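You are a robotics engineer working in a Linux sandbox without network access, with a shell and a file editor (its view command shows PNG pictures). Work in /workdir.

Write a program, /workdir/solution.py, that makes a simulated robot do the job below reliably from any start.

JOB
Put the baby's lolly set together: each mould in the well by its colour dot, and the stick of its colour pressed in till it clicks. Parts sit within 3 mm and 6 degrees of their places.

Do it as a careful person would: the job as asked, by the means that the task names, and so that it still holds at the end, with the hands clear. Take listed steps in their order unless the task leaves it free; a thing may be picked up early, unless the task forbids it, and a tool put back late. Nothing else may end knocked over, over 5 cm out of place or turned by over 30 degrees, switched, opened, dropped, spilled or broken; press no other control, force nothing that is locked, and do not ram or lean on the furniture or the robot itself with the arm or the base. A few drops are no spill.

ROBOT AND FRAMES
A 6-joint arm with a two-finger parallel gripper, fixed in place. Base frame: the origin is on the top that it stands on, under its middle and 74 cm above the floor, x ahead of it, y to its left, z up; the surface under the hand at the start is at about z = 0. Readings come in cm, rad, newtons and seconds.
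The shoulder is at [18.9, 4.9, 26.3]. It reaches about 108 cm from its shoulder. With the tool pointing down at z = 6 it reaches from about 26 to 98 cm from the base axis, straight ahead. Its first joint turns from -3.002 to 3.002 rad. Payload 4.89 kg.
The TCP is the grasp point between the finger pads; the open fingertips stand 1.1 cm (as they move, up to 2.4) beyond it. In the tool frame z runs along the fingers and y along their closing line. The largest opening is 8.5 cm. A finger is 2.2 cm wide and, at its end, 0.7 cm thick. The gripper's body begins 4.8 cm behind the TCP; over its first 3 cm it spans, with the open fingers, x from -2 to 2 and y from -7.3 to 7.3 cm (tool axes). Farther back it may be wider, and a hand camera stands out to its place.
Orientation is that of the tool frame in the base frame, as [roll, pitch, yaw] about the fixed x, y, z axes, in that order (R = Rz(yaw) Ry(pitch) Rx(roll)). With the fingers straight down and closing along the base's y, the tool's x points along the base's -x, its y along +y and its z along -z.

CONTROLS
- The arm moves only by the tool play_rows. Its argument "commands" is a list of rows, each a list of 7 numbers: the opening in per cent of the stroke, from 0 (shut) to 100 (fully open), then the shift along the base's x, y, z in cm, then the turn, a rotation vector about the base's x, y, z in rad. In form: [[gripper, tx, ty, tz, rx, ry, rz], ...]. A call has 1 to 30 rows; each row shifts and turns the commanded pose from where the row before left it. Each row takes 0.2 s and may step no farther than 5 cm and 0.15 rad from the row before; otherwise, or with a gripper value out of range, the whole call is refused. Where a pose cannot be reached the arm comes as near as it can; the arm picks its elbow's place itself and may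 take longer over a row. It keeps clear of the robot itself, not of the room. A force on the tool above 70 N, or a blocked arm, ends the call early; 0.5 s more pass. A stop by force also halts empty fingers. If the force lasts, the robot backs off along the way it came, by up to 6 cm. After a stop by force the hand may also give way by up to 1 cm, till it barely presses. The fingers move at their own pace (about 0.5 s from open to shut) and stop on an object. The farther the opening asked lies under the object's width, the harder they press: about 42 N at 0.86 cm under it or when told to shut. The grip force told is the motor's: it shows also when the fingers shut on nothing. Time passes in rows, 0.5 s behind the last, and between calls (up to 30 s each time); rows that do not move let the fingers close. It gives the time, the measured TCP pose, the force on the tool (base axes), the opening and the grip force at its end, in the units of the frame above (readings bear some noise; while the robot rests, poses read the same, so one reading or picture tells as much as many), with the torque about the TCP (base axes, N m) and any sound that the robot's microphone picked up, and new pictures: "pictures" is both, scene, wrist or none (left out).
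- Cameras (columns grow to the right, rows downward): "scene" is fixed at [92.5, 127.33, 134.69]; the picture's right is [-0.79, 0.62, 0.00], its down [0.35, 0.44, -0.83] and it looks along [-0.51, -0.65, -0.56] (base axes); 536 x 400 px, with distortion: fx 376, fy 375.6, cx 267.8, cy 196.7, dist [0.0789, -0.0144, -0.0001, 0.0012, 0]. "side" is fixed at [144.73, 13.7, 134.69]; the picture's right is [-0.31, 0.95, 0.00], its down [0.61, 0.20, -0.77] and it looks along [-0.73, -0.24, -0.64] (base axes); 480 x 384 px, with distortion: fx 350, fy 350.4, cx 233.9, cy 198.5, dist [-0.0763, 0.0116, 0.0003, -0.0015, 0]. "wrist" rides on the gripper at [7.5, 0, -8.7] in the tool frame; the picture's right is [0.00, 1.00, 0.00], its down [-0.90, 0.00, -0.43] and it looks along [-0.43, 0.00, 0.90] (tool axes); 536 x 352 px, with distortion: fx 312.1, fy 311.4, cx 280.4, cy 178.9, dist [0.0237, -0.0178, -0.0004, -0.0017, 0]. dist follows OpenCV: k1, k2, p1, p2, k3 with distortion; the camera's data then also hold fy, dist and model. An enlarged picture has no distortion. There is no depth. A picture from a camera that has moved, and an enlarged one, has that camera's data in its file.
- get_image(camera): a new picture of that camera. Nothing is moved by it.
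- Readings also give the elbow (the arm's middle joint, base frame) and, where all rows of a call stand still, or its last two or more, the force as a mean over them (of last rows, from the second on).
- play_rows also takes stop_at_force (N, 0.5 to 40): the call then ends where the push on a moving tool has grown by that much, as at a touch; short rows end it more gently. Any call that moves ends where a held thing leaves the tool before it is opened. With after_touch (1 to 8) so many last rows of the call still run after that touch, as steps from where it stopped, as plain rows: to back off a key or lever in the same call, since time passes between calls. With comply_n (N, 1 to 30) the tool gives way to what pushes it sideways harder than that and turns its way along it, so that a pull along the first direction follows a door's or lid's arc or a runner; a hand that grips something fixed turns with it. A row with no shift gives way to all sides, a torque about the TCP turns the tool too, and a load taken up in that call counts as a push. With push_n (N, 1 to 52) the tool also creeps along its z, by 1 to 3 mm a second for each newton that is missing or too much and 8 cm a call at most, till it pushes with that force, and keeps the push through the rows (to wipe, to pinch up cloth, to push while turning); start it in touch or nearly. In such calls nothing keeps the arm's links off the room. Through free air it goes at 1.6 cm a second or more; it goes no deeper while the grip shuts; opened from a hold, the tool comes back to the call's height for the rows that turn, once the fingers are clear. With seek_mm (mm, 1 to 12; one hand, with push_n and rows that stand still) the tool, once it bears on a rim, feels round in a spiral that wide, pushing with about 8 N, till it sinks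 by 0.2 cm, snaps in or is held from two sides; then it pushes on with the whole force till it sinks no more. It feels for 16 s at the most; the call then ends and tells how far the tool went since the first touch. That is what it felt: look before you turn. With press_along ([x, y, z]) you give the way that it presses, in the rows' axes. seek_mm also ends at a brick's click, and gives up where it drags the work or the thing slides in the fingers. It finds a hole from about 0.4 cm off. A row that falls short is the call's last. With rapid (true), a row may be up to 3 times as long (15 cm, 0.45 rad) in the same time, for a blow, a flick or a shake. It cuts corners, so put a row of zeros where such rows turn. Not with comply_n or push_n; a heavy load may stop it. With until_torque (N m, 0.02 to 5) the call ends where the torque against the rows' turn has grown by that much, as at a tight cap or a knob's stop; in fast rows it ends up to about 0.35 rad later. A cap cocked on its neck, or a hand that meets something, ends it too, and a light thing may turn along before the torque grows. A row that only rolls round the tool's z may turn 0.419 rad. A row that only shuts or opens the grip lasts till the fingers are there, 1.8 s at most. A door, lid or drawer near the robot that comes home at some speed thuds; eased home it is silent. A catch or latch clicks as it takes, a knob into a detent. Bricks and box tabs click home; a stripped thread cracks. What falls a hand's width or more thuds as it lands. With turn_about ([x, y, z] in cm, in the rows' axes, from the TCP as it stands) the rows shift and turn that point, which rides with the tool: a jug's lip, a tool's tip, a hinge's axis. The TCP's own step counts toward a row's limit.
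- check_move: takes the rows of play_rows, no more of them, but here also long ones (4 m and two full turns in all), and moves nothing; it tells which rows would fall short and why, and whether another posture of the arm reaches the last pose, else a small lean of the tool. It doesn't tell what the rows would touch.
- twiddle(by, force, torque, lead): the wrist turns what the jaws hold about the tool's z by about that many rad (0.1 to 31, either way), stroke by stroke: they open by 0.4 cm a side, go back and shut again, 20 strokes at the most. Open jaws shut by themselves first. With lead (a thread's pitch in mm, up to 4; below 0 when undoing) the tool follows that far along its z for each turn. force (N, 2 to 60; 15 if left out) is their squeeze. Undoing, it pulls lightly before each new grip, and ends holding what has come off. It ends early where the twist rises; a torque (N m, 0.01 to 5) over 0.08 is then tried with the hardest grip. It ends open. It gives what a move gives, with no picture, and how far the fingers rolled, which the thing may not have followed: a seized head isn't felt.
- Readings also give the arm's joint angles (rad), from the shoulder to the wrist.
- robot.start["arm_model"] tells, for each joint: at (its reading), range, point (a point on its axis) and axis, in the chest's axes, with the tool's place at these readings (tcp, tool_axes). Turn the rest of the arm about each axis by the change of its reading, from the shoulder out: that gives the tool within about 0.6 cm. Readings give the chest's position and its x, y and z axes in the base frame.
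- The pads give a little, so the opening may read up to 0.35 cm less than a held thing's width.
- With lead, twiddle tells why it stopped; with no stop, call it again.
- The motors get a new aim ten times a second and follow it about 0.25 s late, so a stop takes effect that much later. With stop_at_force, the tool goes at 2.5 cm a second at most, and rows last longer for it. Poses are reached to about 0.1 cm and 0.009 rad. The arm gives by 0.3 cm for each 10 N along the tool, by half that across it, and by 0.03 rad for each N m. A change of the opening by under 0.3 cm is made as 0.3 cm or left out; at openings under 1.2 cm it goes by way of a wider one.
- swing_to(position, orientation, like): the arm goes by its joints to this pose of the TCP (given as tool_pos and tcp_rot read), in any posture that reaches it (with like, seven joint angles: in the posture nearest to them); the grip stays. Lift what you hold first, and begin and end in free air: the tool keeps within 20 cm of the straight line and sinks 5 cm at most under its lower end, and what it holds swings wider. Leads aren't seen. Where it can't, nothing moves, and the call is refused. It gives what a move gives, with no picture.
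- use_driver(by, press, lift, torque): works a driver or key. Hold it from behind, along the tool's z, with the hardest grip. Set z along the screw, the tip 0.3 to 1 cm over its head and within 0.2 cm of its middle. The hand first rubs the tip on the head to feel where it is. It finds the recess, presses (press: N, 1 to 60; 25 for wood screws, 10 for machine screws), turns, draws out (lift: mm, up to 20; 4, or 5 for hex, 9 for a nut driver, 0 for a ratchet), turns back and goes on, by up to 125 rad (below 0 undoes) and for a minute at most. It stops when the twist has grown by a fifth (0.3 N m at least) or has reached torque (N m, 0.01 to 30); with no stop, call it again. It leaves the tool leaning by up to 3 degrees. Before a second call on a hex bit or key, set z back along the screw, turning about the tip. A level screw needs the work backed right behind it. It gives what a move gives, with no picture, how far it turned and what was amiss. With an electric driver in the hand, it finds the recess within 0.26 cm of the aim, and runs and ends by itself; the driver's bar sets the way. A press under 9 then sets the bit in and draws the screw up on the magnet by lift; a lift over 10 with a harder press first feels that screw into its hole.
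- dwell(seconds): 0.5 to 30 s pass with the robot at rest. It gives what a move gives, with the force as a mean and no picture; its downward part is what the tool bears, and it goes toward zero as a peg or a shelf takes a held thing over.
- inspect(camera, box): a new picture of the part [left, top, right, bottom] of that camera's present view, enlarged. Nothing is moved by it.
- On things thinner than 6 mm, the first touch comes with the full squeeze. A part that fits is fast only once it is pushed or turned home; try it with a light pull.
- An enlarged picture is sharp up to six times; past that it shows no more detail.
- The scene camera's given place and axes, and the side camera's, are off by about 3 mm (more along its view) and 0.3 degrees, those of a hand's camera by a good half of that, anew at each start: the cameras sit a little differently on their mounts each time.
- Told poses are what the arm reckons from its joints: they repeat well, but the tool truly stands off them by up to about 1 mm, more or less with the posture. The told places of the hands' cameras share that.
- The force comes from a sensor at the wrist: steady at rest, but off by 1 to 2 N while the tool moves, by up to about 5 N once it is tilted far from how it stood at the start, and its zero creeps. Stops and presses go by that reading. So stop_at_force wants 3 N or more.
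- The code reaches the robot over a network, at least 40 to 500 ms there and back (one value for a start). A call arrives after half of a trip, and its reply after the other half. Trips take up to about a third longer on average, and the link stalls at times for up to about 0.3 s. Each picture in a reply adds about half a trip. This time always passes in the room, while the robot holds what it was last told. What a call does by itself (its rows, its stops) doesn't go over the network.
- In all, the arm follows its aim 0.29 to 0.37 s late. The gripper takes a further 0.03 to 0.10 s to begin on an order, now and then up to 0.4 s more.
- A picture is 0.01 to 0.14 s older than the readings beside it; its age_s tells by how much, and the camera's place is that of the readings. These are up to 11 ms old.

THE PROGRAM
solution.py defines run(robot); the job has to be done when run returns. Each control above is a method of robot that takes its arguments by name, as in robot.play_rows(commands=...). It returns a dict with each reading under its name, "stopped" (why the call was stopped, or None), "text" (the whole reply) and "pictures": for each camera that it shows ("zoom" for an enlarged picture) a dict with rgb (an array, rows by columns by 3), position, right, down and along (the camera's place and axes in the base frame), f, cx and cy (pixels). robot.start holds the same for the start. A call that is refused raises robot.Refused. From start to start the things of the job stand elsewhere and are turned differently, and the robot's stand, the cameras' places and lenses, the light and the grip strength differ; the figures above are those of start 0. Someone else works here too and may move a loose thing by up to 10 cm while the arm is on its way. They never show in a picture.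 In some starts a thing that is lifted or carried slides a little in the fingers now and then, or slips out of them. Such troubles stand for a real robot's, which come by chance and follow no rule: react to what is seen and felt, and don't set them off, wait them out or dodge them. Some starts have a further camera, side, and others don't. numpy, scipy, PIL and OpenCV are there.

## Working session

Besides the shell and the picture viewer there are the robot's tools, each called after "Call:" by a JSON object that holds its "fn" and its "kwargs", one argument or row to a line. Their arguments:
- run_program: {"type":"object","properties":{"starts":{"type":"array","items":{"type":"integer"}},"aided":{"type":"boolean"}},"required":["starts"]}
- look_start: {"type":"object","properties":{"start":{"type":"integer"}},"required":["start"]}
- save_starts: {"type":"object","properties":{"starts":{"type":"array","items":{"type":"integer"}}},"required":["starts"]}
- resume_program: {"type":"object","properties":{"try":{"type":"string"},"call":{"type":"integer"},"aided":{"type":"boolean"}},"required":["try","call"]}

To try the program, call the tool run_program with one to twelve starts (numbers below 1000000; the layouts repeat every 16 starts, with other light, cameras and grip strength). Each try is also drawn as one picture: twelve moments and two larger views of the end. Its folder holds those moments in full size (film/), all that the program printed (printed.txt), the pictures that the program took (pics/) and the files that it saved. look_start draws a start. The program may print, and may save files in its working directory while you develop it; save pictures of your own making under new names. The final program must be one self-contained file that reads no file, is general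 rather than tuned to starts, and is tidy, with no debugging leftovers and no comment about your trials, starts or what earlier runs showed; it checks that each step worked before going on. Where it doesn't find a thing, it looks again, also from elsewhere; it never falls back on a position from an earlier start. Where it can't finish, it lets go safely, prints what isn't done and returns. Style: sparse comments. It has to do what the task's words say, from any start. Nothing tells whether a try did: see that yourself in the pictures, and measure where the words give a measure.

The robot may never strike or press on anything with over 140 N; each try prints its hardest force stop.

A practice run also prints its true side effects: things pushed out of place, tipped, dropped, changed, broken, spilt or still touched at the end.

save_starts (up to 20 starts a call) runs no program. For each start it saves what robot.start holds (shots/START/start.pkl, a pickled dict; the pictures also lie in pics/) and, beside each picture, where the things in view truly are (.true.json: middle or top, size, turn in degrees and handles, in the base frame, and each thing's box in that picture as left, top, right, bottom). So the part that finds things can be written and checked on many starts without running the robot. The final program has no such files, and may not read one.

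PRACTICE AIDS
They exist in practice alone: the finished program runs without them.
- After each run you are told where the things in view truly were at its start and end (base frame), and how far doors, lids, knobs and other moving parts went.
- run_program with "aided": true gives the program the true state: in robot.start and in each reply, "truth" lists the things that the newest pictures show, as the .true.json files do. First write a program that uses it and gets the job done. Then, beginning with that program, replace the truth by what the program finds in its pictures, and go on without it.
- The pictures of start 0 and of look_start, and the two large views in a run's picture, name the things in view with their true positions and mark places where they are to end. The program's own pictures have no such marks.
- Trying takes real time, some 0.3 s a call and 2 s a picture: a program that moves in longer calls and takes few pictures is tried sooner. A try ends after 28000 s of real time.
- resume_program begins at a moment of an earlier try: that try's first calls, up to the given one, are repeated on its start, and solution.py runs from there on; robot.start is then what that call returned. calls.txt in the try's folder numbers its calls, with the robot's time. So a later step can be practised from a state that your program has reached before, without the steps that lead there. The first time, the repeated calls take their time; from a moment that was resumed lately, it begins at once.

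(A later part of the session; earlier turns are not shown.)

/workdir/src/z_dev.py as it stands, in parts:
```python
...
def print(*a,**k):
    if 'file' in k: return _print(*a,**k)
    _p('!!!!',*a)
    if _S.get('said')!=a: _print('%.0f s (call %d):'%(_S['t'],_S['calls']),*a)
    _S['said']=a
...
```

View /workdir/runs/029_start7017/film.png

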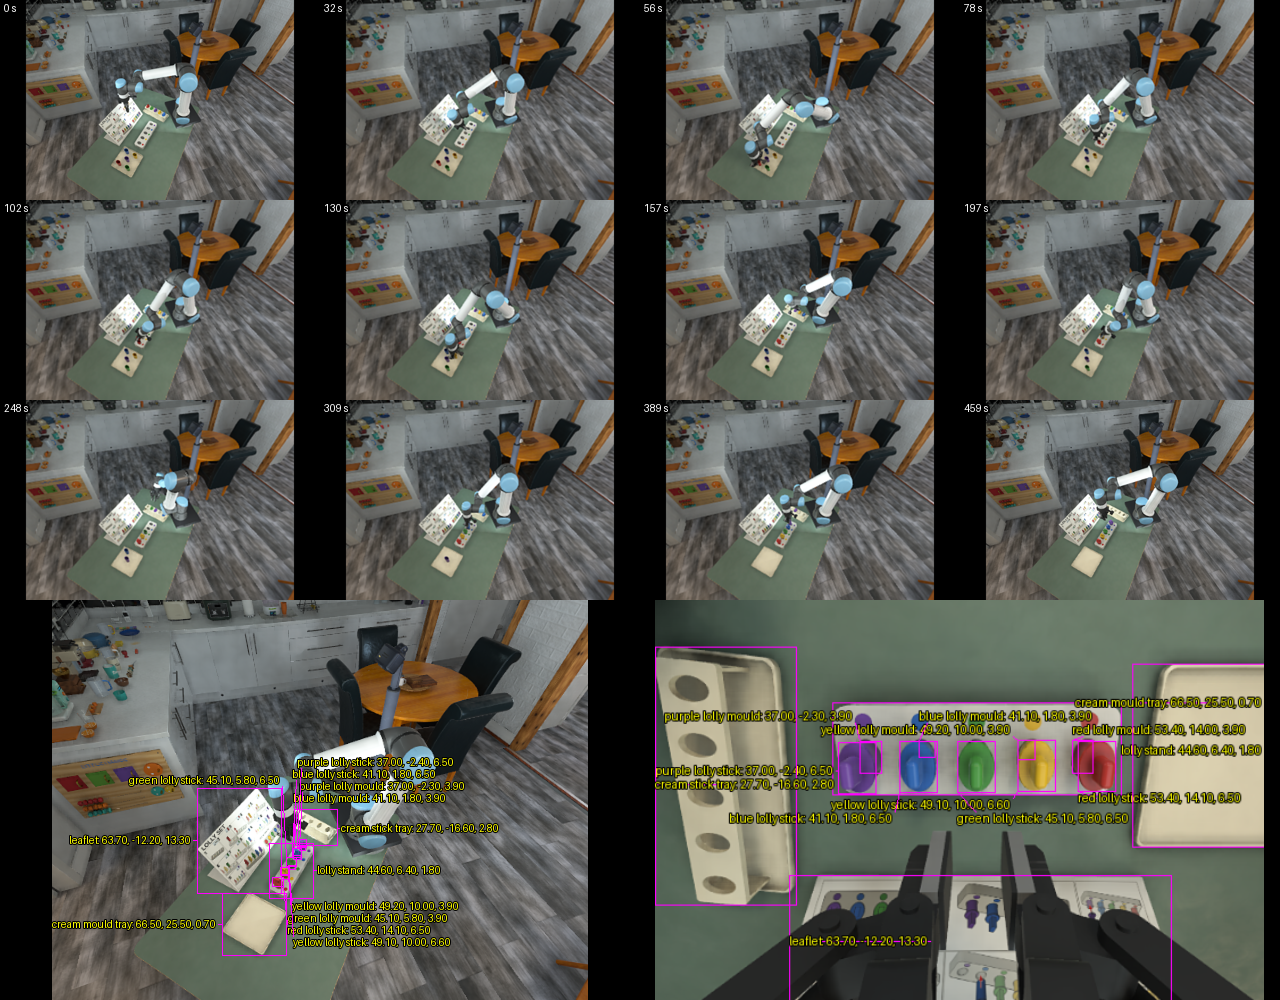

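```bash
cd /workdir && cat > /tmp/chk.py <<'EOF'
import numpy as np
D={
7008:((46.7,-23.5,180),[(58.2,-24.3,-180),(52.4,-24.3,-180),(46.7,-24.4,-180),(40.9,-24.3,180),(35.1,-24.3,180)],[(58.2,-24.3,0),(52.4,-24.3,0),(46.7,-24.3,0),(40.9,-24.3,0),(35.1,-24.2,0)]),
7009:((41.8,9.2,-130),[(49.9,17.7,-130),(46.2,13.2,-129),(42.5,8.7,-130),(38.8,4.2,-130),(35.2,-.3,-130)],[(49.9,17.7,-129),(46.1,13.2,-129),(42.5,8.7,-129),(38.8,4.2,51),(35.2,-.3,-129)]),
7010:((50.3,-26.2,176),[(61.8,-27.9,176),(56.1,-27.4,176),(50.3,-27,176),(44.5,-26.5,176),(38.7,-26.2,176)],[(61.8,-27.8,176),(56.1,-27.4,-4),(50.3,-27,-4),(44.5,-26.5,-4),(38.7,-26.2,-4)]),
7011:((49.3,-19.2,-161),[(60.5,-16,-160),(55,-17.9,-160),(49.5,-19.8,-160),(44.1,-21.8,-161),(38.6,-23.7,-161)],[(60.5,-16,19),(55,-17.9,20),(49.5,-19.8,19),(44.1,-21.7,19),(38.6,-23.6,20)]),
7012:((47.5,-20.7,159),[(58,-25.6,159),(52.6,-23.4,159),(47.2,-21.3,159),(41.8,-19.4,160),(36.3,-17.2,159)],[(58.1,-25.5,-21),(52.6,-23.3,-21),(47.2,-21.3,-21),(41.8,-19.3,-21),(36.3,-17.2,-21)]),
7013:((46.1,-22,178),[(57.7,-23.2,178),(51.9,-22.9,178),(46.1,-22.7,178),(40.2,-22.6,178),(34.5,-22.3,178)],[(57.7,-23.1,-2),(51.9,-22.8,-2),(46.1,-22.6,-2),(40.2,-22.5,-2),(34.5,-22.2,-2)]),
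7014:((46.7,-23.5,180),[(58.3,-24.3,179),(52.5,-24.2,180),(46.8,-24.3,179),(41,-24.3,180),(35.2,-24.2,-179)],[(58.3,-24.3,0),(52.5,-24.2,0),(46.8,-24.3,0),(41,-24.2,0),(35.2,-24.2,0)]),
7015:((46.5,-22.7,-179),[(58,-23.3,-178),(52.3,-23.4,-179),(46.5,-23.5,-179),(40.7,-23.6,-178),(34.9,-23.8,-179)],[(58,-23.3,2),(52.3,-23.3,2),(46.5,-23.5,2),(40.7,-23.6,2),(34.9,-23.7,1)]),
7016:((45.9,-22.9,-165),[(57.4,-20.7,-164),(51.8,-22.2,-165),(46.2,-23.6,-165),(40.6,-25.2,-165),(34.9,-26.6,-165)],[(57.4,-20.7,14),(51.8,-22.1,15),(46.2,-23.5,15),(40.6,-25.2,15),(34.9,-26.6,15)]),
7017:((44.6,6.4,-135),[(53.4,14,-135),(49.2,10,-135),(45.1,5.8,-135),(41.1,1.8,-135),(37,-2.3,-135)],[(53.4,14.1,-135),(49.1,10,45),(45.1,5.8,-135),(41.1,1.8,46),(37,-2.4,-135)]),
7018:((49.8,-25.3,-169),[(61.3,-23.9,-169),(55.7,-24.9,-169),(50,-26.1,-169),(44.3,-27.1,-169),(38.6,-28.2,-169)],[(61.3,-23.8,11),(55.7,-24.8,11),(50,-26,11),(44.2,-27.1,11),(38.6,-28.2,11)]),
7019:((49.8,-19.6,-179),[(61.4,-20.3,-179),(55.6,-20.4,-179),(49.9,-20.3,-179),(44.1,-20.5,-179),(38.3,-20.6,-179)],[(61.4,-20.3,1),(55.6,-20.3,1),(49.9,-20.3,1),(44.1,-20.5,1),(38.3,-20.6,1)]),
}
for s,((x,y,a),M,S) in D.items():
    t=np.radians(a);R=np.array([[np.cos(t),-np.sin(t)],[np.sin(t),np.cos(t)]])
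    e=[];an=[]
    for P in (M,S):
        for k,(px,py,pa) in enumerate(P):
            l=R.T@[px-x,py-y]
            e.append(np.linalg.norm(l-[(k-2)*5.8,0.8])); an.append(abs((pa-a+90)%180-90))
    print(s,'max shift mm %.1f'%(10*max(e)),'max turn',max(an))
EOF
python3 /tmp/chk.py; awk '$2>145 && $2<200' runs/029_start7017/calls.txt | tr '\n' ';'; echo; ls runs/029_start7017/pics | grep png | tr '\n' ' '; cat src/z_dev.py | head -140
```

```text
7008 max shift mm 1.0 max turn 0
7009 max shift mm 2.6 max turn 1
7010 max shift mm 1.0 max turn 0
7011 max shift mm 1.8 max turn 1
7012 max shift mm 2.3 max turn 1
7013 max shift mm 2.0 max turn 0
7014 max shift mm 1.4 max turn 1
7015 max shift mm 1.1 max turn 1
7016 max shift mm 2.0 max turn 1
7017 max shift mm 1.8 max turn 1
7018 max shift mm 1.9 max turn 0
7019 max shift mm 1.3 max turn 0
121 148.0 s play_rows;122 149.5 s play_rows;123 151.2 s play_rows;124 151.2 s get_image;125 152.9 s play_rows;126 153.0 s check_move;127 153.1 s check_move;128 153.2 s check_move;129 157.0 s play_rows;130 157.1 s get_image;131 160.1 s play_rows;132 160.2 s get_image;133 162.7 s play_rows;134 164.0 s play_rows;135 165.1 s play_rows;136 165.4 s check_move;137 166.8 s play_rows;138 166.9 s check_move;139 168.4 s play_rows;140 168.5 s check_move;141 168.6 s check_move;142 168.6 s check_move;143 171.1 s play_rows;144 171.2 s get_image;145 174.3 s play_rows;146 174.4 s get_image;147 177.0 s play_rows;148 177.1 s get_image;149 178.0 s play_rows;150 179.5 s play_rows;151 181.8 s play_rows;152 182.0 s check_move;153 185.9 s play_rows;154 185.9 s get_image;155 186.1 s check_move;156 186.2 s check_move;157 188.5 s play_rows;158 188.5 s get_image;159 188.7 s get_image;160 191.5 s play_rows;161 193.8 s play_rows;162 195.2 s play_rows;163 197.0 s play_rows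;164 198.5 s play_rows;
000_scene.png 000_side.png 000_wrist.png 005_wrist.png 008_wrist.png 011_wrist.png 015_wrist.png 018_wrist.png 021_wrist.png 025_wrist.png 029_wrist.png 032_wrist.png 036_wrist.png 039_wrist.png 046_wrist.png 049_wrist.png 051_wrist.png 059_wrist.png 063_wrist.png 066_wrist.png 072_wrist.png 079_wrist.png 082_wrist.png 084_wrist.png 092_wrist.png 096_wrist.png 097_wrist.png 115_wrist.png 122_wrist.png 124_wrist.png 127_wrist.png 134_wrist.png 138_wrist.png 140_wrist.png 146_wrist.png 153_wrist.png 155_wrist.png 168_wrist.png 171_wrist.png 173_wrist.png 180_wrist.png 184_wrist.png 185_wrist.png 201_wrist.png 207_wrist.png 209_wrist.png 211_wrist.png 218_wrist.png 222_wrist.png 225_wrist.png 230_wrist.png 237_wrist.png 239_wrist.png 241_wrist.png 248_wrist.png 252_wrist.png 253_wrist.png 269_wrist.png 275_wrist.png 278_wrist.png 280_wrist.png 286_wrist.png 290_wrist.png 293_wrist.png 298_wrist.png 308_wrist.png 310_wrist.png 312_wrist.png 318_wrist.png 324_wrist.png 325_wrist.png 341_wrist.png 347_wrist.png 349_wrist.png 351_wrist.png 358_wrist.png 362_wrist.png 364_wrist.png 369_wrist.png 376_wrist.png 378_wrist.png 380_wrist.png 386_wrist.png 390_wrist.png 391_wrist.png 407_wrist.png 411_wrist.png 

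# ---- development tracer (never part of the final file)
import pickle as _pk, sys as _sys, time as _time, traceback as _tb
_log=open('trace.txt','w'); _S={'n':0,'truth':{},'job':None,'t':0,'calls':0}
def _p(*a):
    print('%6.1f'%_S['t'],*a,file=_log); _log.flush()
_print=print
def print(*a,**k):
    if 'file' in k: return _print(*a,**k)
    _p('!!!!',*a)
    if _S.get('said')!=a: _print('%.0f s (call %d):'%(_S['t'],_S['calls']),*a)
    _S['said']=a
def _f(x,n=2): return '['+' '.join('%.*f'%(n,v) for v in np.ravel(x))+']'
def _caller():
    f=_sys._getframe(2); out=[]
    while f and len(out)<2:
        if f.f_code.co_name not in('follow','slide','grip','reaches','must','look','_look','look_from','<genexpr>','_measure','measure','refit','go','<listcomp>','<lambda>','attains') : out.append(f.f_code.co_name)
        f=f.f_back
    return '<'.join(out)
class _Proxy:
    def __init__(s,r): s.r=r; s.start=r.start; s.Refused=r.Refused
    def __getattr__(s,name):
        def call(**k):
            rep=getattr(s.r,name)(**k); _S['calls']+=1; _S['rep']=rep
            for t in rep.get('truth') or []:
                o=_S['truth'].get(t['name']); j=_S['job']
                if o and np.linalg.norm(np.subtract(o['centre'],t['centre']))>.25 and not (j.held and t['name']==j.held.colour+' lolly '+j.held.name):
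                    _p('   MOVED',t['name'],o['centre'],o.get('yaw'),o.get('tilt'),'->',t['centre'],t.get('yaw'),t.get('tilt'))
                _S['truth'][t['name']]=t
            if name=='check_move':
                if 'every row is in reach' not in rep['text']: _p('#%d'%_S['calls'],'check',_caller(),len(k['commands']),rep['text'][:200].replace('\n',' | '))
            elif 'tool_pos' in rep:
                _S['t']=rep['time']
                extra=[l for l in rep['text'].split('\n') if l.split(':')[0] not in('time','tool_pos','tcp_rot','contact_force','moment','grip_width','grasp_force','joint angles','elbow','chest position','chest axes','mean force') and not l.startswith('joints allow')]
                _p('#%d'%_S['calls'],_caller(),len(k.get('commands',[])),_f(rep['tool_pos']),'F',_f(rep['contact_force'],1),'M',_f(rep['moment']),'w',rep['grip_width'],rep['grasp_force'],'j7',rep['joint angles'][6],' | '.join(extra)[:260])
            return rep
        return call
_look0=Job.look
def _look(self):
    v=_look0(self); _S['n']+=1; r=dict(_S['rep']); r['arm']={k:x for k,x in self.arm.state.items() if k not in('pictures','truth')}
    r['mount']=self.mount; r['stand']=self.stand; r['grip']=self.grip if self.held else None; r['held']=str(self.held)
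    _pk.dump(r,open('v%03d.pkl'%_S['n'],'wb')); _p('#%d'%_S['calls'],'LOOK v%03d'%_S['n'],_caller(),'drift',_f(difference(self.arm.aim,self.arm.tool)[:3]),'bearing %.0f slant %.0f'%(np.degrees(heading(v.tool[:,1])+np.pi/2),np.degrees(np.arccos(-v.tool[2,2]))))
    if self.held:
        t=next((t for t in r.get('truth') or [] if t['name']==self.held.colour+' lolly '+self.held.name),None)
        if t:
            q=carry(np.linalg.inv(v.tool),t['centre']); key=(str(self.held),id(self.held.rested))
            if _S.get('key')!=key: _S['key']=key; _S['rel']=carry(self.grip,[0,0,-3.1 if self.held.name=='mould' else -.5])
            if np.linalg.norm(q-_S['rel'])>.33: _p('   SLID',self.held,_f(_S['rel']),'->',_f(q),'true tilt',t['tilt'],'thought %.0f'%np.degrees(tilt(v.tool@self.grip)))
            _S['rel']=q
    return v
Job.look=_look
def _desc(colour,name,T):
    c=carry(T,[0,0,-3.1 if name=='mould' else -.5]); t=_S['truth'].get(colour+' lolly '+name)
    s='%s yaw %.1f tilt %.1f'%(_f(c),np.degrees(heading(T[:,0])),np.degrees(tilt(T)))
    if t: s+=' | err %s yaw %.1f true tilt %s'%(_f(c-t['centre']),(np.degrees(heading(T[:,0]))-t['yaw']+90)%180-90,t['tilt'])
    return s
_measure0=measure
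def measure(views,colour,shape,start,slack,*a,**k):
    r=_measure0(views,colour,shape,start,slack,*a,**k); who=_caller()
    if not who.startswith('find_parts'):
        name='mould' if shape is MOULD or shape is MOULD_TOP else 'stick'
        _p('     fit',who,colour,name,'score %.2f'%r.score,_desc(colour,name,r.pose),'moved',_f(misfit(r.pose,start),3))
    return r
_mh0=measure_held
def measure_held(view,colour,shape,start,known):
    r=_mh0(view,colour,shape,start,known); name='mould' if shape is MOULD else 'stick'
    _p('     fit',_caller(),colour,name,'score %.2f'%r.score,_desc(colour,name,r.pose),'slide',_f(np.kron(np.eye(2),view.tool[:3,:3].T)@difference(start,r.pose),2))
    return r
_fp0=find_parts
def find_parts(views,colour,rests,*a,**k):
    F=_fp0(views,colour,rests,*a,**k); name='mould' if rests[0].shape is MOULD else 'stick'
    for f in F[:2 if len(rests)==1 else 4]: _p('     find',colour,name,'%.2f'%f.score,_desc(colour,name,f.pose))
    return F
_ts0=Job.track_stand
def _ts(self,views,*a):
    old=self.stand; ok=_ts0(self,views,*a); _p('     stand',ok,len(stand_dots(dots_in(views[0]),self.stand,self.slots,.8)) if views else 0,_f(carry(self.stand,[0,-3.1,0])),'%.2f'%np.degrees(heading(self.stand[:,0])),'shift',_f(difference(old,self.stand)[[0,1,5]],3),'mount',_f(self.mount[:3])); return ok
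Job.track_stand=_ts
_init0=Job.__init__
def _init(self,robot): _S['job']=self; _init0(self,robot)
Job.__init__=_init
FAULTS=%FAULTS%
_follow0=Arm.follow
def _follow(self,poses,**o):
    j=_S['job']
    if 'rng' not in _S:
        _S['rng']=np.random.default_rng(int(self.robot.start['pictures']['wrist']['rgb'].sum()))
        _S['plan']={str(j.parts[i]):_S['rng'].random() for i in _S['rng'].choice(10,FAULTS,replace=False)}
    f=_sys._getframe(1)
    if j.held and str(j.held) in _S['plan'] and f.f_code.co_name=='go' and f.f_back.f_back.f_back.f_code.co_name in('see_stand','hover') and j.errand==j.homes and (f.f_back.f_back.f_back.f_code.co_name=='hover')==(int(_S['plan'][str(j.held)]*1000)%4==0):
        u=_S['plan'].pop(str(j.held)); k=int(round(u*len(poses))); keep=self.opening
        if k: _follow0(self,poses[:k],**o)
        self.opening=self.width+1; _follow0(self,[self.aim]*3); self.opening=keep; _follow0(self,[self.aim]*3)
        _p('DROP',j.held,'%.2f'%u); return False
    return _follow0(self,poses,**o)
Arm.follow=_follow
_ap0=Job.approach
def _ap(self,part):
    t=_time.process_time(); c=_S['calls']
    try:
        g=_ap0(self,part); _p('APPROACH',part,self.errand.__name__,'w',g.width,'lean %.0f'%np.degrees(np.arccos(np.clip(-g.tool[2,2],-1,1))),'calls',_S['calls']-c,'cpu %.1f'%(_time.process_time()-t)); return g
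    except Trouble:
        _p('APPROACH',part,'none; calls',_S['calls']-c,'cpu %.1f'%(_time.process_time()-t)); raise
Job.approach=_ap
MOVES=%MOVES%
_fi0=Job.fit_in
def _fi(self,part):
    if 'moves' not in _S:
        g=np.random.default_rng(int(self.robot.start['pictures']['wrist']['rgb'].sum())+1)
        _S['moves']={str(self.parts[i]):(g.choice(['stand','stand','group','one']),g.uniform(2,10),g.uniform(0,6.28),g.uniform(-.3,.3)) for i in g.choice(10,MOVES,replace=False)}
    if str(part) in _S['moves'] and part.pose is not None:
        what,d,a,r=_S['moves'].pop(str(part)); c=(self.stand if what=='stand' else part.pose)[:3,3]
        M=pose(c+[d*np.cos(a),d*np.sin(a),0],turn('z',r))@pose(-c); print('believed %s moved by %.1f, %.2f at'%(what,d,r),part)
        if what=='stand':
            self.stand=M@self.stand
            for o in self.parts:
                if o.seated: self.note(o,o.shape,M@o.pose)
        else:
            if what=='group' and part.name=='stick': self.holes=[M@h for h in self.holes]
            for o in self.parts:
                if o is part or what=='group' and o.name==part.name and o.pose is not None and not o.seated:
                    o.pose=o.rested=M@o.pose; o.last_seen=o.pose[:3,3]
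    return _fi0(self,part)
Job.fit_in=_fi
_run0=run
def run(robot):
    try: _run0(_Proxy(robot))
    except Exception: _p(_tb.format_exc()); raise
    _p('cpu %.1f'%_time.process_time())
```

```bash
cd /workdir && cp solution.py dev/final_solution.py && md5sum solution.py && cat > solution.py <<'EOF'
def run(robot):
    print(robot.start['text'])
    print(robot.start['stopped'])
EOF
```

```text
244ca5cd6bb1e759e3e098c78a88b3c3  solution.py
```

Call:
{"fn": "resume_program", "kwargs": {
  "try": "runs/029_start7017",
  "call": 133
}}

```text
start 7017: the program ran to its end; ended at 163 s after 0 calls; force stops 0; side effects: none; picture: runs/030_start7017/film.png
truly, at the start (base frame, cm): lolly stand middle [44.6, 6.4, 1.8], turned -135.0 degrees; red lolly mould middle [73.6, 26.2, 3.5], turned -135.0 degrees; yellow lolly mould middle [59.4, 24.8, 3.5], turned -135.0 degrees; green lolly mould middle [67.2, 32.6, 3.5], turned -135.0 degrees; blue lolly mould middle [65.8, 18.4, 3.5], turned -135.0 degrees; purple lolly mould middle [66.5, 25.5, 3.5], turned -135.0 degrees; red lolly stick middle [34.4, -25.0, 5.1], turned -52.0 degrees; yellow lolly stick middle [24.3, -12.3, 5.1], turned -52.0 degrees; green lolly stick middle [31.0, -20.8, 5.1], turned -52.0 degrees; blue lolly stick middle [20.9, -8.1, 5.1], turned -52.0 degrees; purple lolly stick middle [27.7, -16.6, 5.1], turned -52.0 degrees; leaflet middle [63.7, -12.2, 13.3], turned -135.0 degrees
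truly, at the end (base frame, cm): lolly stand middle [44.6, 6.4, 1.8], turned -135.0 degrees; red lolly mould middle [53.4, 14.0, 3.9], turned -135.0 degrees; yellow lolly mould middle [49.3, 9.9, 3.9], turned -135.0 degrees; green lolly mould middle [67.2, 32.6, 3.5], turned -135.0 degrees; blue lolly mould middle [65.8, 18.4, 3.5], turned -135.0 degrees; purple lolly mould middle [66.5, 25.5, 3.5], turned -135.0 degrees; red lolly stick middle [53.4, 14.1, 6.5], turned -135.0 degrees; yellow lolly stick middle [24.3, -12.3, 5.1], turned -52.0 degrees; green lolly stick middle [31.0, -20.8, 5.1], turned -52.0 degrees; blue lolly stick middle [20.9, -8.1, 5.1], turned -52.0 degrees; purple lolly stick middle [27.7, -16.6, 5.1], turned -52.0 degrees; cream stick tray middle [27.7, -16.6, 2.8], turned -142.0 degrees; leaflet middle [63.7, -12.2, 13.3], turned -135.0 degrees
time: 162.7
tool_pos: [24.6, -11.93, 9.25]
tcp_rot: [3.14, 0.44, 0.667]
contact_force: [0.0, 1.0, 0.3]
moment: [-0.15, -0.02, 0.05]
grip_width: 2.76
grasp_force: 0.1
joint angles: [-0.717, 0.007, 0.0, 2.784, 2.705, 2.002, 1.775]
elbow: [6.71, 0.3, 68.8]
out of reach, approached as far as the arm can: row 9 (row 9: the arm would meet the robot's body; short by 0.5 cm and 0.0 rad)
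joints allow a turn about the tool's z of: [1.222, -4.712]
chest position: [0.0, 0.01, 26.29]
chest axes: [[1.0, 0.0, 0.0], [0.0, 1.0, 0.0], [0.0, 0.0, 1.0]]
None
```

```bash
cd /workdir && cp dev/final_solution.py solution.py && md5sum solution.py && cmp solution.py runs/029_start7017/solution.py && echo same
```

```text
244ca5cd6bb1e759e3e098c78a88b3c3  solution.py
same
```

Call:
{"fn": "run_program", "kwargs": {
  "starts": [7020,7021,7022,7023,310001,420009,530002,640003,750004,860005,970006,88007]
}}

```text
start 7020: the program ran to its end; ended at 504 s after 369 calls; force stops 0; side effects: none; picture: runs/031_start7020/film.png
truly, at the start (base frame, cm): lolly stand middle [49.7, -23.8, 1.8], turned -175.0 degrees; red lolly mould middle [86.7, -33.3, 3.5], turned -170.0 degrees; yellow lolly mould middle [74.3, -26.4, 3.5], turned -170.0 degrees; green lolly mould middle [85.1, -24.5, 3.5], turned -170.0 degrees; blue lolly mould middle [75.9, -35.3, 3.5], turned -170.0 degrees; purple lolly mould middle [80.5, -29.9, 3.5], turned -170.0 degrees; red lolly stick middle [19.3, -41.1, 5.1], turned -101.0 degrees; yellow lolly stick middle [22.4, -25.2, 5.1], turned -101.0 degrees; green lolly stick middle [20.3, -35.8, 5.1], turned -101.0 degrees; blue lolly stick middle [23.4, -19.9, 5.1], turned -101.0 degrees; purple lolly stick middle [21.3, -30.5, 5.1], turned -101.0 degrees
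truly, at the end (base frame, cm): lolly stand middle [49.7, -23.8, 1.8], turned -175.0 degrees; red lolly mould middle [61.4, -23.5, 3.9], turned -174.0 degrees; yellow lolly mould middle [55.6, -24.0, 3.9], turned -174.0 degrees; green lolly mould middle [49.7, -24.6, 3.9], turned -174.0 degrees; blue lolly mould middle [44.1, -25.1, 3.9], turned -174.0 degrees; purple lolly mould middle [38.2, -25.6, 3.9], turned -174.0 degrees; red lolly stick middle [61.4, -23.4, 6.5], turned 5.0 degrees; yellow lolly stick middle [55.6, -23.9, 6.5], turned 6.0 degrees; green lolly stick middle [49.7, -24.5, 6.5], turned 5.0 degrees; blue lolly stick middle [44.1, -25.0, 6.5], turned 6.0 degrees; purple lolly stick middle [38.2, -25.5, 6.5], turned -174.0 degrees; leaflet middle [50.2, -53.5, 13.3], turned 180.0 degrees; cream stick tray middle [21.3, -30.5, 2.8], turned 169.0 degrees; cream mould tray middle [80.5, -29.9, 0.7], turned -170.0 degrees
The lolly set is put together.

start 7021: the program ran to its end; ended at 458 s after 368 calls; force stops 0; side effects: none; picture: runs/031_start7021/film.png
truly, at the start (base frame, cm): lolly stand middle [46.7, -23.5, 1.8], turned 180.0 degrees; red lolly mould middle [81.4, -28.3, 3.5], turned -178.0 degrees; yellow lolly mould middle [70.0, -19.8, 3.5], turned -178.0 degrees; green lolly mould middle [81.0, -19.3, 3.5], turned -178.0 degrees; blue lolly mould middle [70.4, -28.7, 3.5], turned -178.0 degrees; purple lolly mould middle [75.7, -24.0, 3.5], turned -178.0 degrees; red lolly stick middle [16.7, -38.6, 5.1], turned -94.0 degrees; yellow lolly stick middle [17.9, -22.4, 5.1], turned -94.0 degrees; green lolly stick middle [17.1, -33.2, 5.1], turned -94.0 degrees; blue lolly stick middle [18.3, -17.1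, 5.1], turned -94.0 degrees; purple lolly stick middle [17.5, -27.8, 5.1], turned -94.0 degrees; leaflet middle [46.7, -50.0, 13.3], turned 180.0 degrees; cream mould tray middle [75.7, -24.0, 0.7], turned -178.0 degrees; cream stick tray middle [17.5, -27.8, 2.8], turned 176.0 degrees
truly, at the end (base frame, cm): lolly stand middle [46.7, -23.5, 1.8], turned 180.0 degrees; red lolly mould middle [58.3, -24.3, 3.9], turned -179.0 degrees; yellow lolly mould middle [52.4, -24.3, 3.9], turned 180.0 degrees; green lolly mould middle [46.6, -24.3, 3.9], turned -180.0 degrees; blue lolly mould middle [40.9, -24.3, 3.9], turned 180.0 degrees; purple lolly mould middle [35.1, -24.3, 3.9], turned 180.0 degrees; red lolly stick middle [58.3, -24.3, 6.6], turned 0.0 degrees; yellow lolly stick middle [52.4, -24.3, 6.5], turned 0.0 degrees; green lolly stick middle [46.6, -24.3, 6.5], turned 0.0 degrees; blue lolly stick middle [40.9, -24.2, 6.5], turned 0.0 degrees; purple lolly stick middle [35.1, -24.2, 6.5], turned 0.0 degrees; leaflet middle [46.7, -50.0, 13.3], turned 180.0 degrees; cream stick tray middle [17.5, -27.8, 2.8], turned 176.0 degrees; cream mould tray middle [75.7, -24.0, 0.7], turned -178.0 degrees
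The lolly set is put together.

start 7022: the program ran to its end; ended at 497 s after 377 calls; force stops 0; side effects: none; picture: runs/031_start7022/film.png
truly, at the start (base frame, cm): lolly stand middle [46.7, -23.5, 1.8], turned 180.0 degrees; red lolly mould middle [81.8, -29.0, 3.5], turned -177.0 degrees; yellow lolly mould middle [70.3, -20.7, 3.5], turned -177.0 degrees; green lolly mould middle [81.3, -20.0, 3.5], turned -177.0 degrees; blue lolly mould middle [70.8, -29.7, 3.5], turned -177.0 degrees; purple lolly mould middle [76.1, -24.9, 3.5], turned -177.0 degrees; red lolly stick middle [19.7, -38.8, 5.1], turned -90.0 degrees; yellow lolly stick middle [19.7, -22.6, 5.1], turned -90.0 degrees; green lolly stick middle [19.7, -33.4, 5.1], turned -90.0 degrees; blue lolly stick middle [19.7, -17.2, 5.1], turned -90.0 degrees; purple lolly stick middle [19.7, -28.0, 5.1], turned -90.0 degrees; leaflet middle [46.7, -50.0, 13.3], turned 180.0 degrees; cream stick tray middle [19.7, -28.0, 2.8], turned 180.0 degrees
truly, at the end (base frame, cm): lolly stand middle [46.7, -23.5, 1.8], turned 180.0 degrees; red lolly mould middle [58.2, -24.3, 3.9], turned -180.0 degrees; yellow lolly mould middle [52.5, -24.2, 3.9], turned -179.0 degrees; green lolly mould middle [46.6, -24.2, 3.9], turned -180.0 degrees; blue lolly mould middle [40.8, -24.2, 3.9], turned -180.0 degrees; purple lolly mould middle [35.0, -24.2, 3.9], turned -180.0 degrees; red lolly stick middle [58.2, -24.2, 6.5], turned 0.0 degrees; yellow lolly stick middle [52.5, -24.1, 6.6], turned 0.0 degrees; green lolly stick middle [46.6, -24.2, 6.5], turned 0.0 degrees; blue lolly stick middle [40.8, -24.1, 6.6], turned 0.0 degrees; purple lolly stick middle [35.0, -24.2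, 6.6], turned 0.0 degrees; leaflet middle [46.7, -50.0, 13.3], turned 180.0 degrees; cream stick tray middle [19.6, -28.0, 2.8], turned 180.0 degrees; cream mould tray middle [76.1, -24.9, 0.7], turned -177.0 degrees
The lolly set is put together.

start 7023: the program ran to its end; ended at 490 s after 373 calls; force stops 0; side effects: none; picture: runs/031_start7023/film.png
truly, at the start (base frame, cm): lolly stand middle [46.5, -23.2, 1.8], turned -177.0 degrees; red lolly mould middle [81.2, -30.0, 3.5], turned 180.0 degrees; yellow lolly mould middle [70.2, -21.0, 3.5], turned 180.0 degrees; green lolly mould middle [81.2, -21.0, 3.5], turned 180.0 degrees; blue lolly mould middle [70.2, -30.0, 3.5], turned 180.0 degrees; purple lolly mould middle [75.7, -25.5, 3.5], turned 180.0 degrees; red lolly stick middle [14.3, -37.5, 5.1], turned -106.0 degrees; yellow lolly stick middle [18.7, -21.9, 5.1], turned -106.0 degrees; green lolly stick middle [15.8, -32.3, 5.1], turned -106.0 degrees; blue lolly stick middle [20.2, -16.7, 5.1], turned -106.0 degrees; purple lolly stick middle [17.2, -27.1, 5.1], turned -106.0 degrees; cream mould tray middle [75.7, -25.5, 0.7], turned 180.0 degrees
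truly, at the end (base frame, cm): lolly stand middle [46.5, -23.2, 1.8], turned -177.0 degrees; red lolly mould middle [58.2, -23.4, 3.9], turned -177.0 degrees; yellow lolly mould middle [52.4, -23.6, 3.9], turned -177.0 degrees; green lolly mould middle [46.6, -23.9, 3.9], turned -177.0 degrees; blue lolly mould middle [40.8, -24.2, 3.9], turned -176.0 degrees; purple lolly mould middle [35.0, -24.5, 3.9], turned -177.0 degrees; red lolly stick middle [58.2, -23.4, 6.5], turned 3.0 degrees; yellow lolly stick middle [52.4, -23.6, 6.5], turned 3.0 degrees; green lolly stick middle [46.6, -23.9, 6.5], turned 3.0 degrees; blue lolly stick middle [40.8, -24.2, 6.5], turned 3.0 degrees; purple lolly stick middle [35.0, -24.5, 6.5], turned 3.0 degrees; leaflet middle [46.7, -50.0, 13.3], turned 180.0 degrees; cream stick tray middle [17.2, -27.1, 2.8], turned 164.0 degrees; cream mould tray middle [75.7, -25.5, 0.7], turned 180.0 degrees
The lolly set is put together.

start 310001: the program ran to its end; ended at 563 s after 377 calls; force stops 0; side effects: none; picture: runs/031_start310001/film.png
truly, at the start (base frame, cm): lolly stand middle [41.8, 9.1, 1.8], turned -130.0 degrees; red lolly mould middle [75.8, 26.1, 3.5], turned -143.0 degrees; yellow lolly mould middle [61.6, 26.6, 3.5], turned -143.0 degrees; green lolly mould middle [70.3, 33.3, 3.5], turned -143.0 degrees; blue lolly mould middle [67.0, 19.5, 3.5], turned -143.0 degrees; purple lolly mould middle [68.7, 26.4, 3.5], turned -143.0 degrees; red lolly stick middle [34.0, -25.5, 5.1], turned -42.0 degrees; yellow lolly stick middle [22.0, -14.6, 5.1], turned -42.0 degrees; green lolly stick middle [30.0, -21.9, 5.1], turned -42.0 degrees; blue lolly stick middle [18.0, -11.0, 5.1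], turned -42.0 degrees; purple lolly stick middle [26.0, -18.3, 5.1], turned -42.0 degrees; leaflet middle [63.3, -12.3, 13.3], turned -135.0 degrees; cream mould tray middle [68.7, 26.4, 0.7], turned -143.0 degrees
truly, at the end (base frame, cm): lolly stand middle [41.8, 9.2, 1.8], turned -130.0 degrees; red lolly mould middle [49.8, 17.6, 3.9], turned -130.0 degrees; yellow lolly mould middle [46.1, 13.1, 3.9], turned -129.0 degrees; green lolly mould middle [42.4, 8.7, 3.9], turned -129.0 degrees; blue lolly mould middle [38.8, 4.2, 3.9], turned -130.0 degrees; purple lolly mould middle [35.1, -0.4, 3.9], turned -129.0 degrees; red lolly stick middle [49.8, 17.6, 6.5], turned -129.0 degrees; yellow lolly stick middle [46.1, 13.2, 6.5], turned -130.0 degrees; green lolly stick middle [42.4, 8.6, 6.5], turned 51.0 degrees; blue lolly stick middle [38.9, 4.2, 6.5], turned 50.0 degrees; purple lolly stick middle [35.1, -0.4, 6.5], turned -130.0 degrees; leaflet middle [63.3, -12.3, 13.3], turned -135.0 degrees; cream stick tray middle [26.0, -18.3, 2.8], turned -132.0 degrees; cream mould tray middle [68.7, 26.4, 0.7], turned -143.0 degrees
The lolly set is put together.

start 420009: the program ran to its end; ended at 477 s after 368 calls; force stops 0; side effects: none; picture: runs/031_start420009/film.png
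truly, at the start (base frame, cm): lolly stand middle [44.6, 6.4, 1.8], turned -135.0 degrees; red lolly mould middle [73.6, 26.2, 3.5], turned -135.0 degrees; yellow lolly mould middle [59.4, 24.8, 3.5], turned -135.0 degrees; green lolly mould middle [67.2, 32.5, 3.5], turned -135.0 degrees; blue lolly mould middle [65.8, 18.4, 3.5], turned -135.0 degrees; purple lolly mould middle [66.5, 25.5, 3.5], turned -135.0 degrees; red lolly stick middle [34.4, -25.0, 5.1], turned -52.0 degrees; yellow lolly stick middle [24.3, -12.3, 5.1], turned -52.0 degrees; green lolly stick middle [31.0, -20.8, 5.1], turned -52.0 degrees; blue lolly stick middle [20.9, -8.1, 5.1], turned -52.0 degrees; purple lolly stick middle [27.7, -16.6, 5.1], turned -52.0 degrees; cream mould tray middle [66.5, 25.5, 0.7], turned -135.0 degrees
truly, at the end (base frame, cm): lolly stand middle [44.6, 6.4, 1.8], turned -135.0 degrees; red lolly mould middle [53.4, 14.0, 3.9], turned -135.0 degrees; yellow lolly mould middle [49.3, 9.9, 3.9], turned -135.0 degrees; green lolly mould middle [45.1, 5.9, 3.9], turned -134.0 degrees; blue lolly mould middle [41.2, 1.8, 3.9], turned -135.0 degrees; purple lolly mould middle [37.1, -2.4, 3.9], turned -135.0 degrees; red lolly stick middle [53.4, 14.0, 6.5], turned -135.0 degrees; yellow lolly stick middle [49.3, 9.9, 6.5], turned 45.0 degrees; green lolly stick middle [45.1, 5.9, 6.6], turned -135.0 degrees; blue lolly stick middle [41.2, 1.8, 6.5], turned 46.0 degrees; purple lolly stick middle [37.1, -2.4, 6.5], turned -135.0 degrees; leaflet middle [63.7, -12.2, 13.3], turned -135.0 degrees; cream stick tray middle [27.7, -16.6, 2.8], turned -142.0 degrees; cream mould tray middle [66.5, 25.5, 0.7], turned -135.0 degrees
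The lolly set is put together.

start 530002: the program ran to its end; ended at 484 s after 370 calls; force stops 0; side effects: none; picture: runs/031_start530002/film.png
truly, at the start (base frame, cm): lolly stand middle [50.3, -26.2, 1.8], turned 176.0 degrees; red lolly mould middle [87.3, -34.7, 3.5], turned -172.0 degrees; yellow lolly mould middle [75.1, -27.4, 3.5], turned -172.0 degrees; green lolly mould middle [86.0, -25.8, 3.5], turned -172.0 degrees; blue lolly mould middle [76.4, -36.3, 3.5], turned -172.0 degrees; purple lolly mould middle [81.2, -31.0, 3.5], turned -172.0 degrees; red lolly stick middle [22.1, -41.3, 5.1], turned -92.0 degrees; yellow lolly stick middle [22.6, -25.1, 5.1], turned -92.0 degrees; green lolly stick middle [22.2, -35.9, 5.1], turned -92.0 degrees; blue lolly stick middle [22.7, -19.7, 5.1], turned -92.0 degrees; purple lolly stick middle [22.4, -30.5, 5.1], turned -92.0 degrees
truly, at the end (base frame, cm): lolly stand middle [50.3, -26.2, 1.8], turned 176.0 degrees; red lolly mould middle [61.8, -27.8, 3.9], turned 176.0 degrees; yellow lolly mould middle [56.0, -27.5, 3.9], turned 176.0 degrees; green lolly mould middle [50.2, -26.9, 3.9], turned 176.0 degrees; blue lolly mould middle [44.5, -26.6, 3.9], turned 177.0 degrees; purple lolly mould middle [38.7, -26.2, 3.9], turned 176.0 degrees; red lolly stick middle [61.8, -27.8, 6.5], turned 176.0 degrees; yellow lolly stick middle [56.0, -27.4, 6.6], turned -4.0 degrees; green lolly stick middle [50.2, -26.9, 6.5], turned -4.0 degrees; blue lolly stick middle [44.5, -26.5, 6.6], turned -4.0 degrees; purple lolly stick middle [38.7, -26.2, 6.6], turned -4.0 degrees; leaflet middle [50.2, -53.5, 13.3], turned 180.0 degrees; cream stick tray middle [22.4,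 -30.5, 2.8], turned 178.0 degrees; cream mould tray middle [81.2, -31.0, 0.7], turned -172.0 degrees
The lolly set is put together.

start 640003: the program ran to its end; ended at 454 s after 368 calls; force stops 0; side effects: none; picture: runs/031_start640003/film.png
truly, at the start (base frame, cm): lolly stand middle [49.3, -19.2, 1.8], turned -161.0 degrees; red lolly mould middle [84.9, -21.5, 3.5], turned -168.0 degrees; yellow lolly mould middle [72.3, -15.0, 3.5], turned -168.0 degrees; green lolly mould middle [83.0, -12.7, 3.5], turned -168.0 degrees; blue lolly mould middle [74.2, -23.8, 3.5], turned -168.0 degrees; purple lolly mould middle [78.6, -18.2, 3.5], turned -168.0 degrees; red lolly stick middle [18.5, -34.4, 5.1], turned -102.0 degrees; yellow lolly stick middle [21.8, -18.5, 5.1], turned -102.0 degrees; green lolly stick middle [19.6, -29.1, 5.1], turned -102.0 degrees; blue lolly stick middle [22.9, -13.2, 5.1], turned -102.0 degrees; purple lolly stick middle [20.7, -23.8, 5.1], turned -102.0 degrees; cream stick tray middle [20.7, -23.8, 2.8], turned 168.0 degrees; leaflet middle [50.2, -46.4, 13.3], turned 180.0 degrees; cream mould tray middle [78.6, -18.2, 0.7], turned -168.0 degrees
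truly, at the end (base frame, cm): lolly stand middle [49.3, -19.2, 1.8], turned -161.0 degrees; red lolly mould middle [60.5, -16.0, 3.9], turned -160.0 degrees; yellow lolly mould middle [55.0, -17.9, 3.9], turned -159.0 degrees; green lolly mould middle [49.6, -19.8, 3.9], turned -160.0 degrees; blue lolly mould middle [44.0, -21.8, 3.9], turned -161.0 degrees; purple lolly mould middle [38.6, -23.8, 3.9], turned -161.0 degrees; red lolly stick middle [60.4, -15.9, 6.5], turned 20.0 degrees; yellow lolly stick middle [55.0, -17.9, 6.5], turned 20.0 degrees; green lolly stick middle [49.5, -19.8, 6.5], turned 20.0 degrees; blue lolly stick middle [44.0, -21.8, 6.6], turned 19.0 degrees; purple lolly stick middle [38.6, -23.7, 6.5], turned 20.0 degrees; leaflet middle [50.2, -46.4, 13.3], turned 180.0 degrees; cream stick tray middle [20.7, -23.8, 2.8], turned 168.0 degrees; cream mould tray middle [78.6, -18.2, 0.7], turned -168.0 degrees
The lolly set is put together.

start 750004: the program ran to its end; ended at 455 s after 377 calls; force stops 0; side effects: none; picture: runs/031_start750004/film.png
truly, at the start (base frame, cm): lolly stand middle [47.5, -20.7, 1.8], turned 159.0 degrees; red lolly mould middle [82.0, -31.4, 3.5], turned 180.0 degrees; yellow lolly mould middle [71.0, -22.3, 3.5], turned 180.0 degrees; green lolly mould middle [82.0, -22.4, 3.5], turned 180.0 degrees; blue lolly mould middle [71.0, -31.3, 3.5], turned 180.0 degrees; purple lolly mould middle [76.5, -26.9, 3.5], turned 180.0 degrees; red lolly stick middle [18.1, -38.7, 5.1], turned -91.0 degrees; yellow lolly stick middle [18.5, -22.5, 5.1], turned -91.0 degrees; green lolly stick middle [18.3, -33.3, 5.1], turned -91.0 degrees; blue lolly stick middle [18.6, -17.1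, 5.1], turned -91.0 degrees; purple lolly stick middle [18.4, -27.9, 5.1], turned -91.0 degrees; cream stick tray middle [18.4, -27.9, 2.8], turned 179.0 degrees; leaflet middle [46.7, -50.0, 13.3], turned 180.0 degrees
truly, at the end (base frame, cm): lolly stand middle [47.5, -20.7, 1.8], turned 159.0 degrees; red lolly mould middle [58.1, -25.6, 3.9], turned 159.0 degrees; yellow lolly mould middle [52.7, -23.5, 3.9], turned 159.0 degrees; green lolly mould middle [47.2, -21.4, 3.9], turned 159.0 degrees; blue lolly mould middle [41.9, -19.3, 3.9], turned 160.0 degrees; purple lolly mould middle [36.3, -17.3, 3.9], turned 159.0 degrees; red lolly stick middle [58.1, -25.6, 6.5], turned 159.0 degrees; yellow lolly stick middle [52.7, -23.5, 6.5], turned -21.0 degrees; green lolly stick middle [47.2, -21.3, 6.5], turned -21.0 degrees; blue lolly stick middle [41.9, -19.3, 6.5], turned -21.0 degrees; purple lolly stick middle [36.3, -17.3, 6.5], turned -21.0 degrees; leaflet middle [46.7, -50.0, 13.3], turned 180.0 degrees; cream stick tray middle [18.4, -27.8, 2.8], turned 179.0 degrees; cream mould tray middle [76.5, -26.9, 0.7], turned 180.0 degrees
The lolly set is put together.

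start 860005: the program ran to its end; ended at 559 s after 369 calls; force stops 0; side effects: none; picture: runs/031_start860005/film.png
truly, at the start (base frame, cm): lolly stand middle [46.1, -22.0, 1.8], turned 178.0 degrees; red lolly mould middle [83.8, -31.7, 3.5], turned 170.0 degrees; yellow lolly mould middle [74.4, -21.0, 3.5], turned 170.0 degrees; green lolly mould middle [85.3, -22.8, 3.5], turned 170.0 degrees; blue lolly mould middle [72.9, -29.8, 3.5], turned 170.0 degrees; purple lolly mould middle [79.1, -26.3, 3.5], turned 170.0 degrees; red lolly stick middle [16.7, -38.2, 5.1], turned -98.0 degrees; yellow lolly stick middle [19.0, -22.2, 5.1], turned -98.0 degrees; green lolly stick middle [17.5, -32.9, 5.1], turned -98.0 degrees; blue lolly stick middle [19.8, -16.8, 5.1], turned -98.0 degrees; purple lolly stick middle [18.3, -27.5, 5.1], turned -98.0 degrees
truly, at the end (base frame, cm): lolly stand middle [46.1, -22.0, 1.8], turned 178.0 degrees; red lolly mould middle [57.7, -23.2, 3.9], turned 178.0 degrees; yellow lolly mould middle [51.9, -23.0, 3.9], turned 178.0 degrees; green lolly mould middle [46.1, -22.7, 3.9], turned 178.0 degrees; blue lolly mould middle [40.3, -22.5, 3.9], turned 178.0 degrees; purple lolly mould middle [34.5, -22.3, 3.9], turned 178.0 degrees; red lolly stick middle [57.7, -23.1, 6.6], turned -2.0 degrees; yellow lolly stick middle [51.9, -22.9, 6.5], turned -2.0 degrees; green lolly stick middle [46.1, -22.7, 6.6], turned -2.0 degrees; blue lolly stick middle [40.3, -22.4, 6.5], turned -2.0 degrees; purple lolly stick middle [34.5, -22.2, 6.6], turned -2.0 degrees; leaflet middle [46.7, -50.0, 13.3], turned 180.0 degrees; cream stick tray middle [18.3, -27.5, 2.8], turned 172.0 degrees
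The lolly set is put together.

start 970006: the program ran to its end; ended at 450 s after 369 calls; force stops 0; side effects: none; picture: runs/031_start970006/film.png
truly, at the start (base frame, cm): lolly stand middle [46.7, -23.5, 1.8], turned 180.0 degrees; red lolly mould middle [82.8, -30.5, 3.5], turned -176.0 degrees; yellow lolly mould middle [71.2, -22.4, 3.5], turned -176.0 degrees; green lolly mould middle [82.1, -21.5, 3.5], turned -176.0 degrees; blue lolly mould middle [71.9, -31.3, 3.5], turned -176.0 degrees; purple lolly mould middle [77.0, -26.4, 3.5], turned -176.0 degrees; red lolly stick middle [17.8, -37.9, 5.1], turned -90.0 degrees; yellow lolly stick middle [17.8, -21.7, 5.1], turned -90.0 degrees; green lolly stick middle [17.8, -32.5, 5.1], turned -90.0 degrees; blue lolly stick middle [17.8, -16.3, 5.1], turned -90.0 degrees; purple lolly stick middle [17.8, -27.1, 5.1], turned -90.0 degrees; leaflet middle [46.7, -50.0, 13.3], turned 180.0 degrees; cream mould tray middle [77.0, -26.4, 0.7], turned -176.0 degrees
truly, at the end (base frame, cm): lolly stand middle [46.7, -23.5, 1.8], turned 180.0 degrees; red lolly mould middle [58.3, -24.2, 3.9], turned -180.0 degrees; yellow lolly mould middle [52.5, -24.2, 3.9], turned -180.0 degrees; green lolly mould middle [46.7, -24.2, 3.9], turned -180.0 degrees; blue lolly mould middle [40.8, -24.2, 3.9], turned -180.0 degrees; purple lolly mould middle [35.1, -24.3, 3.9], turned -180.0 degrees; red lolly stick middle [58.3, -24.2, 6.5], turned 0.0 degrees; yellow lolly stick middle [52.5, -24.2, 6.6], turned 0.0 degrees; green lolly stick middle [46.7, -24.2, 6.5], turned 0.0 degrees; blue lolly stick middle [40.8, -24.1, 6.5], turned 0.0 degrees; purple lolly stick middle [35.1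, -24.3, 6.5], turned 0.0 degrees; leaflet middle [46.7, -50.0, 13.3], turned 180.0 degrees; cream stick tray middle [17.8, -27.2, 2.8], turned -180.0 degrees; cream mould tray middle [77.0, -26.4, 0.7], turned -176.0 degrees
The lolly set is put together.

start 88007: the program ran to its end; ended at 487 s after 377 calls; force stops 0; side effects: none; picture: runs/031_start88007/film.png
truly, at the start (base frame, cm): lolly stand middle [46.5, -22.7, 1.8], turned -179.0 degrees; red lolly mould middle [83.1, -31.4, 3.5], turned -176.0 degrees; yellow lolly mould middle [71.4, -23.2, 3.5], turned -176.0 degrees; green lolly mould middle [82.4, -22.4, 3.5], turned -176.0 degrees; blue lolly mould middle [72.1, -32.2, 3.5], turned -176.0 degrees; purple lolly mould middle [77.2, -27.3, 3.5], turned -176.0 degrees; red lolly stick middle [19.7, -38.8, 5.1], turned -90.0 degrees; yellow lolly stick middle [19.7, -22.6, 5.1], turned -90.0 degrees; green lolly stick middle [19.7, -33.4, 5.1], turned -90.0 degrees; blue lolly stick middle [19.7, -17.2, 5.1], turned -90.0 degrees; purple lolly stick middle [19.7, -28.0, 5.1], turned -90.0 degrees
truly, at the end (base frame, cm): lolly stand middle [46.5, -22.7, 1.8], turned -179.0 degrees; red lolly mould middle [58.1, -23.3, 3.9], turned -178.0 degrees; yellow lolly mould middle [52.4, -23.4, 3.9], turned -179.0 degrees; green lolly mould middle [46.6, -23.5, 3.9], turned -178.0 degrees; blue lolly mould middle [40.8, -23.7, 3.9], turned -178.0 degrees; purple lolly mould middle [35.0, -23.8, 3.9], turned -178.0 degrees; red lolly stick middle [58.1, -23.2, 6.5], turned 2.0 degrees; yellow lolly stick middle [52.4, -23.4, 6.5], turned 1.0 degrees; green lolly stick middle [46.6, -23.6, 6.6], turned 2.0 degrees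; blue lolly stick middle [40.8, -23.6, 6.6], turned 2.0 degrees; purple lolly stick middle [35.0, -23.8, 6.6], turned 1.0 degrees; leaflet middle [46.7, -50.0, 13.3], turned 180.0 degrees; cream stick tray middle [19.7, -28.0, 2.8], turned -180.0 degrees; cream mould tray middle [77.2, -27.3, 0.7], turned -176.0 degrees
The lolly set is put together.
```

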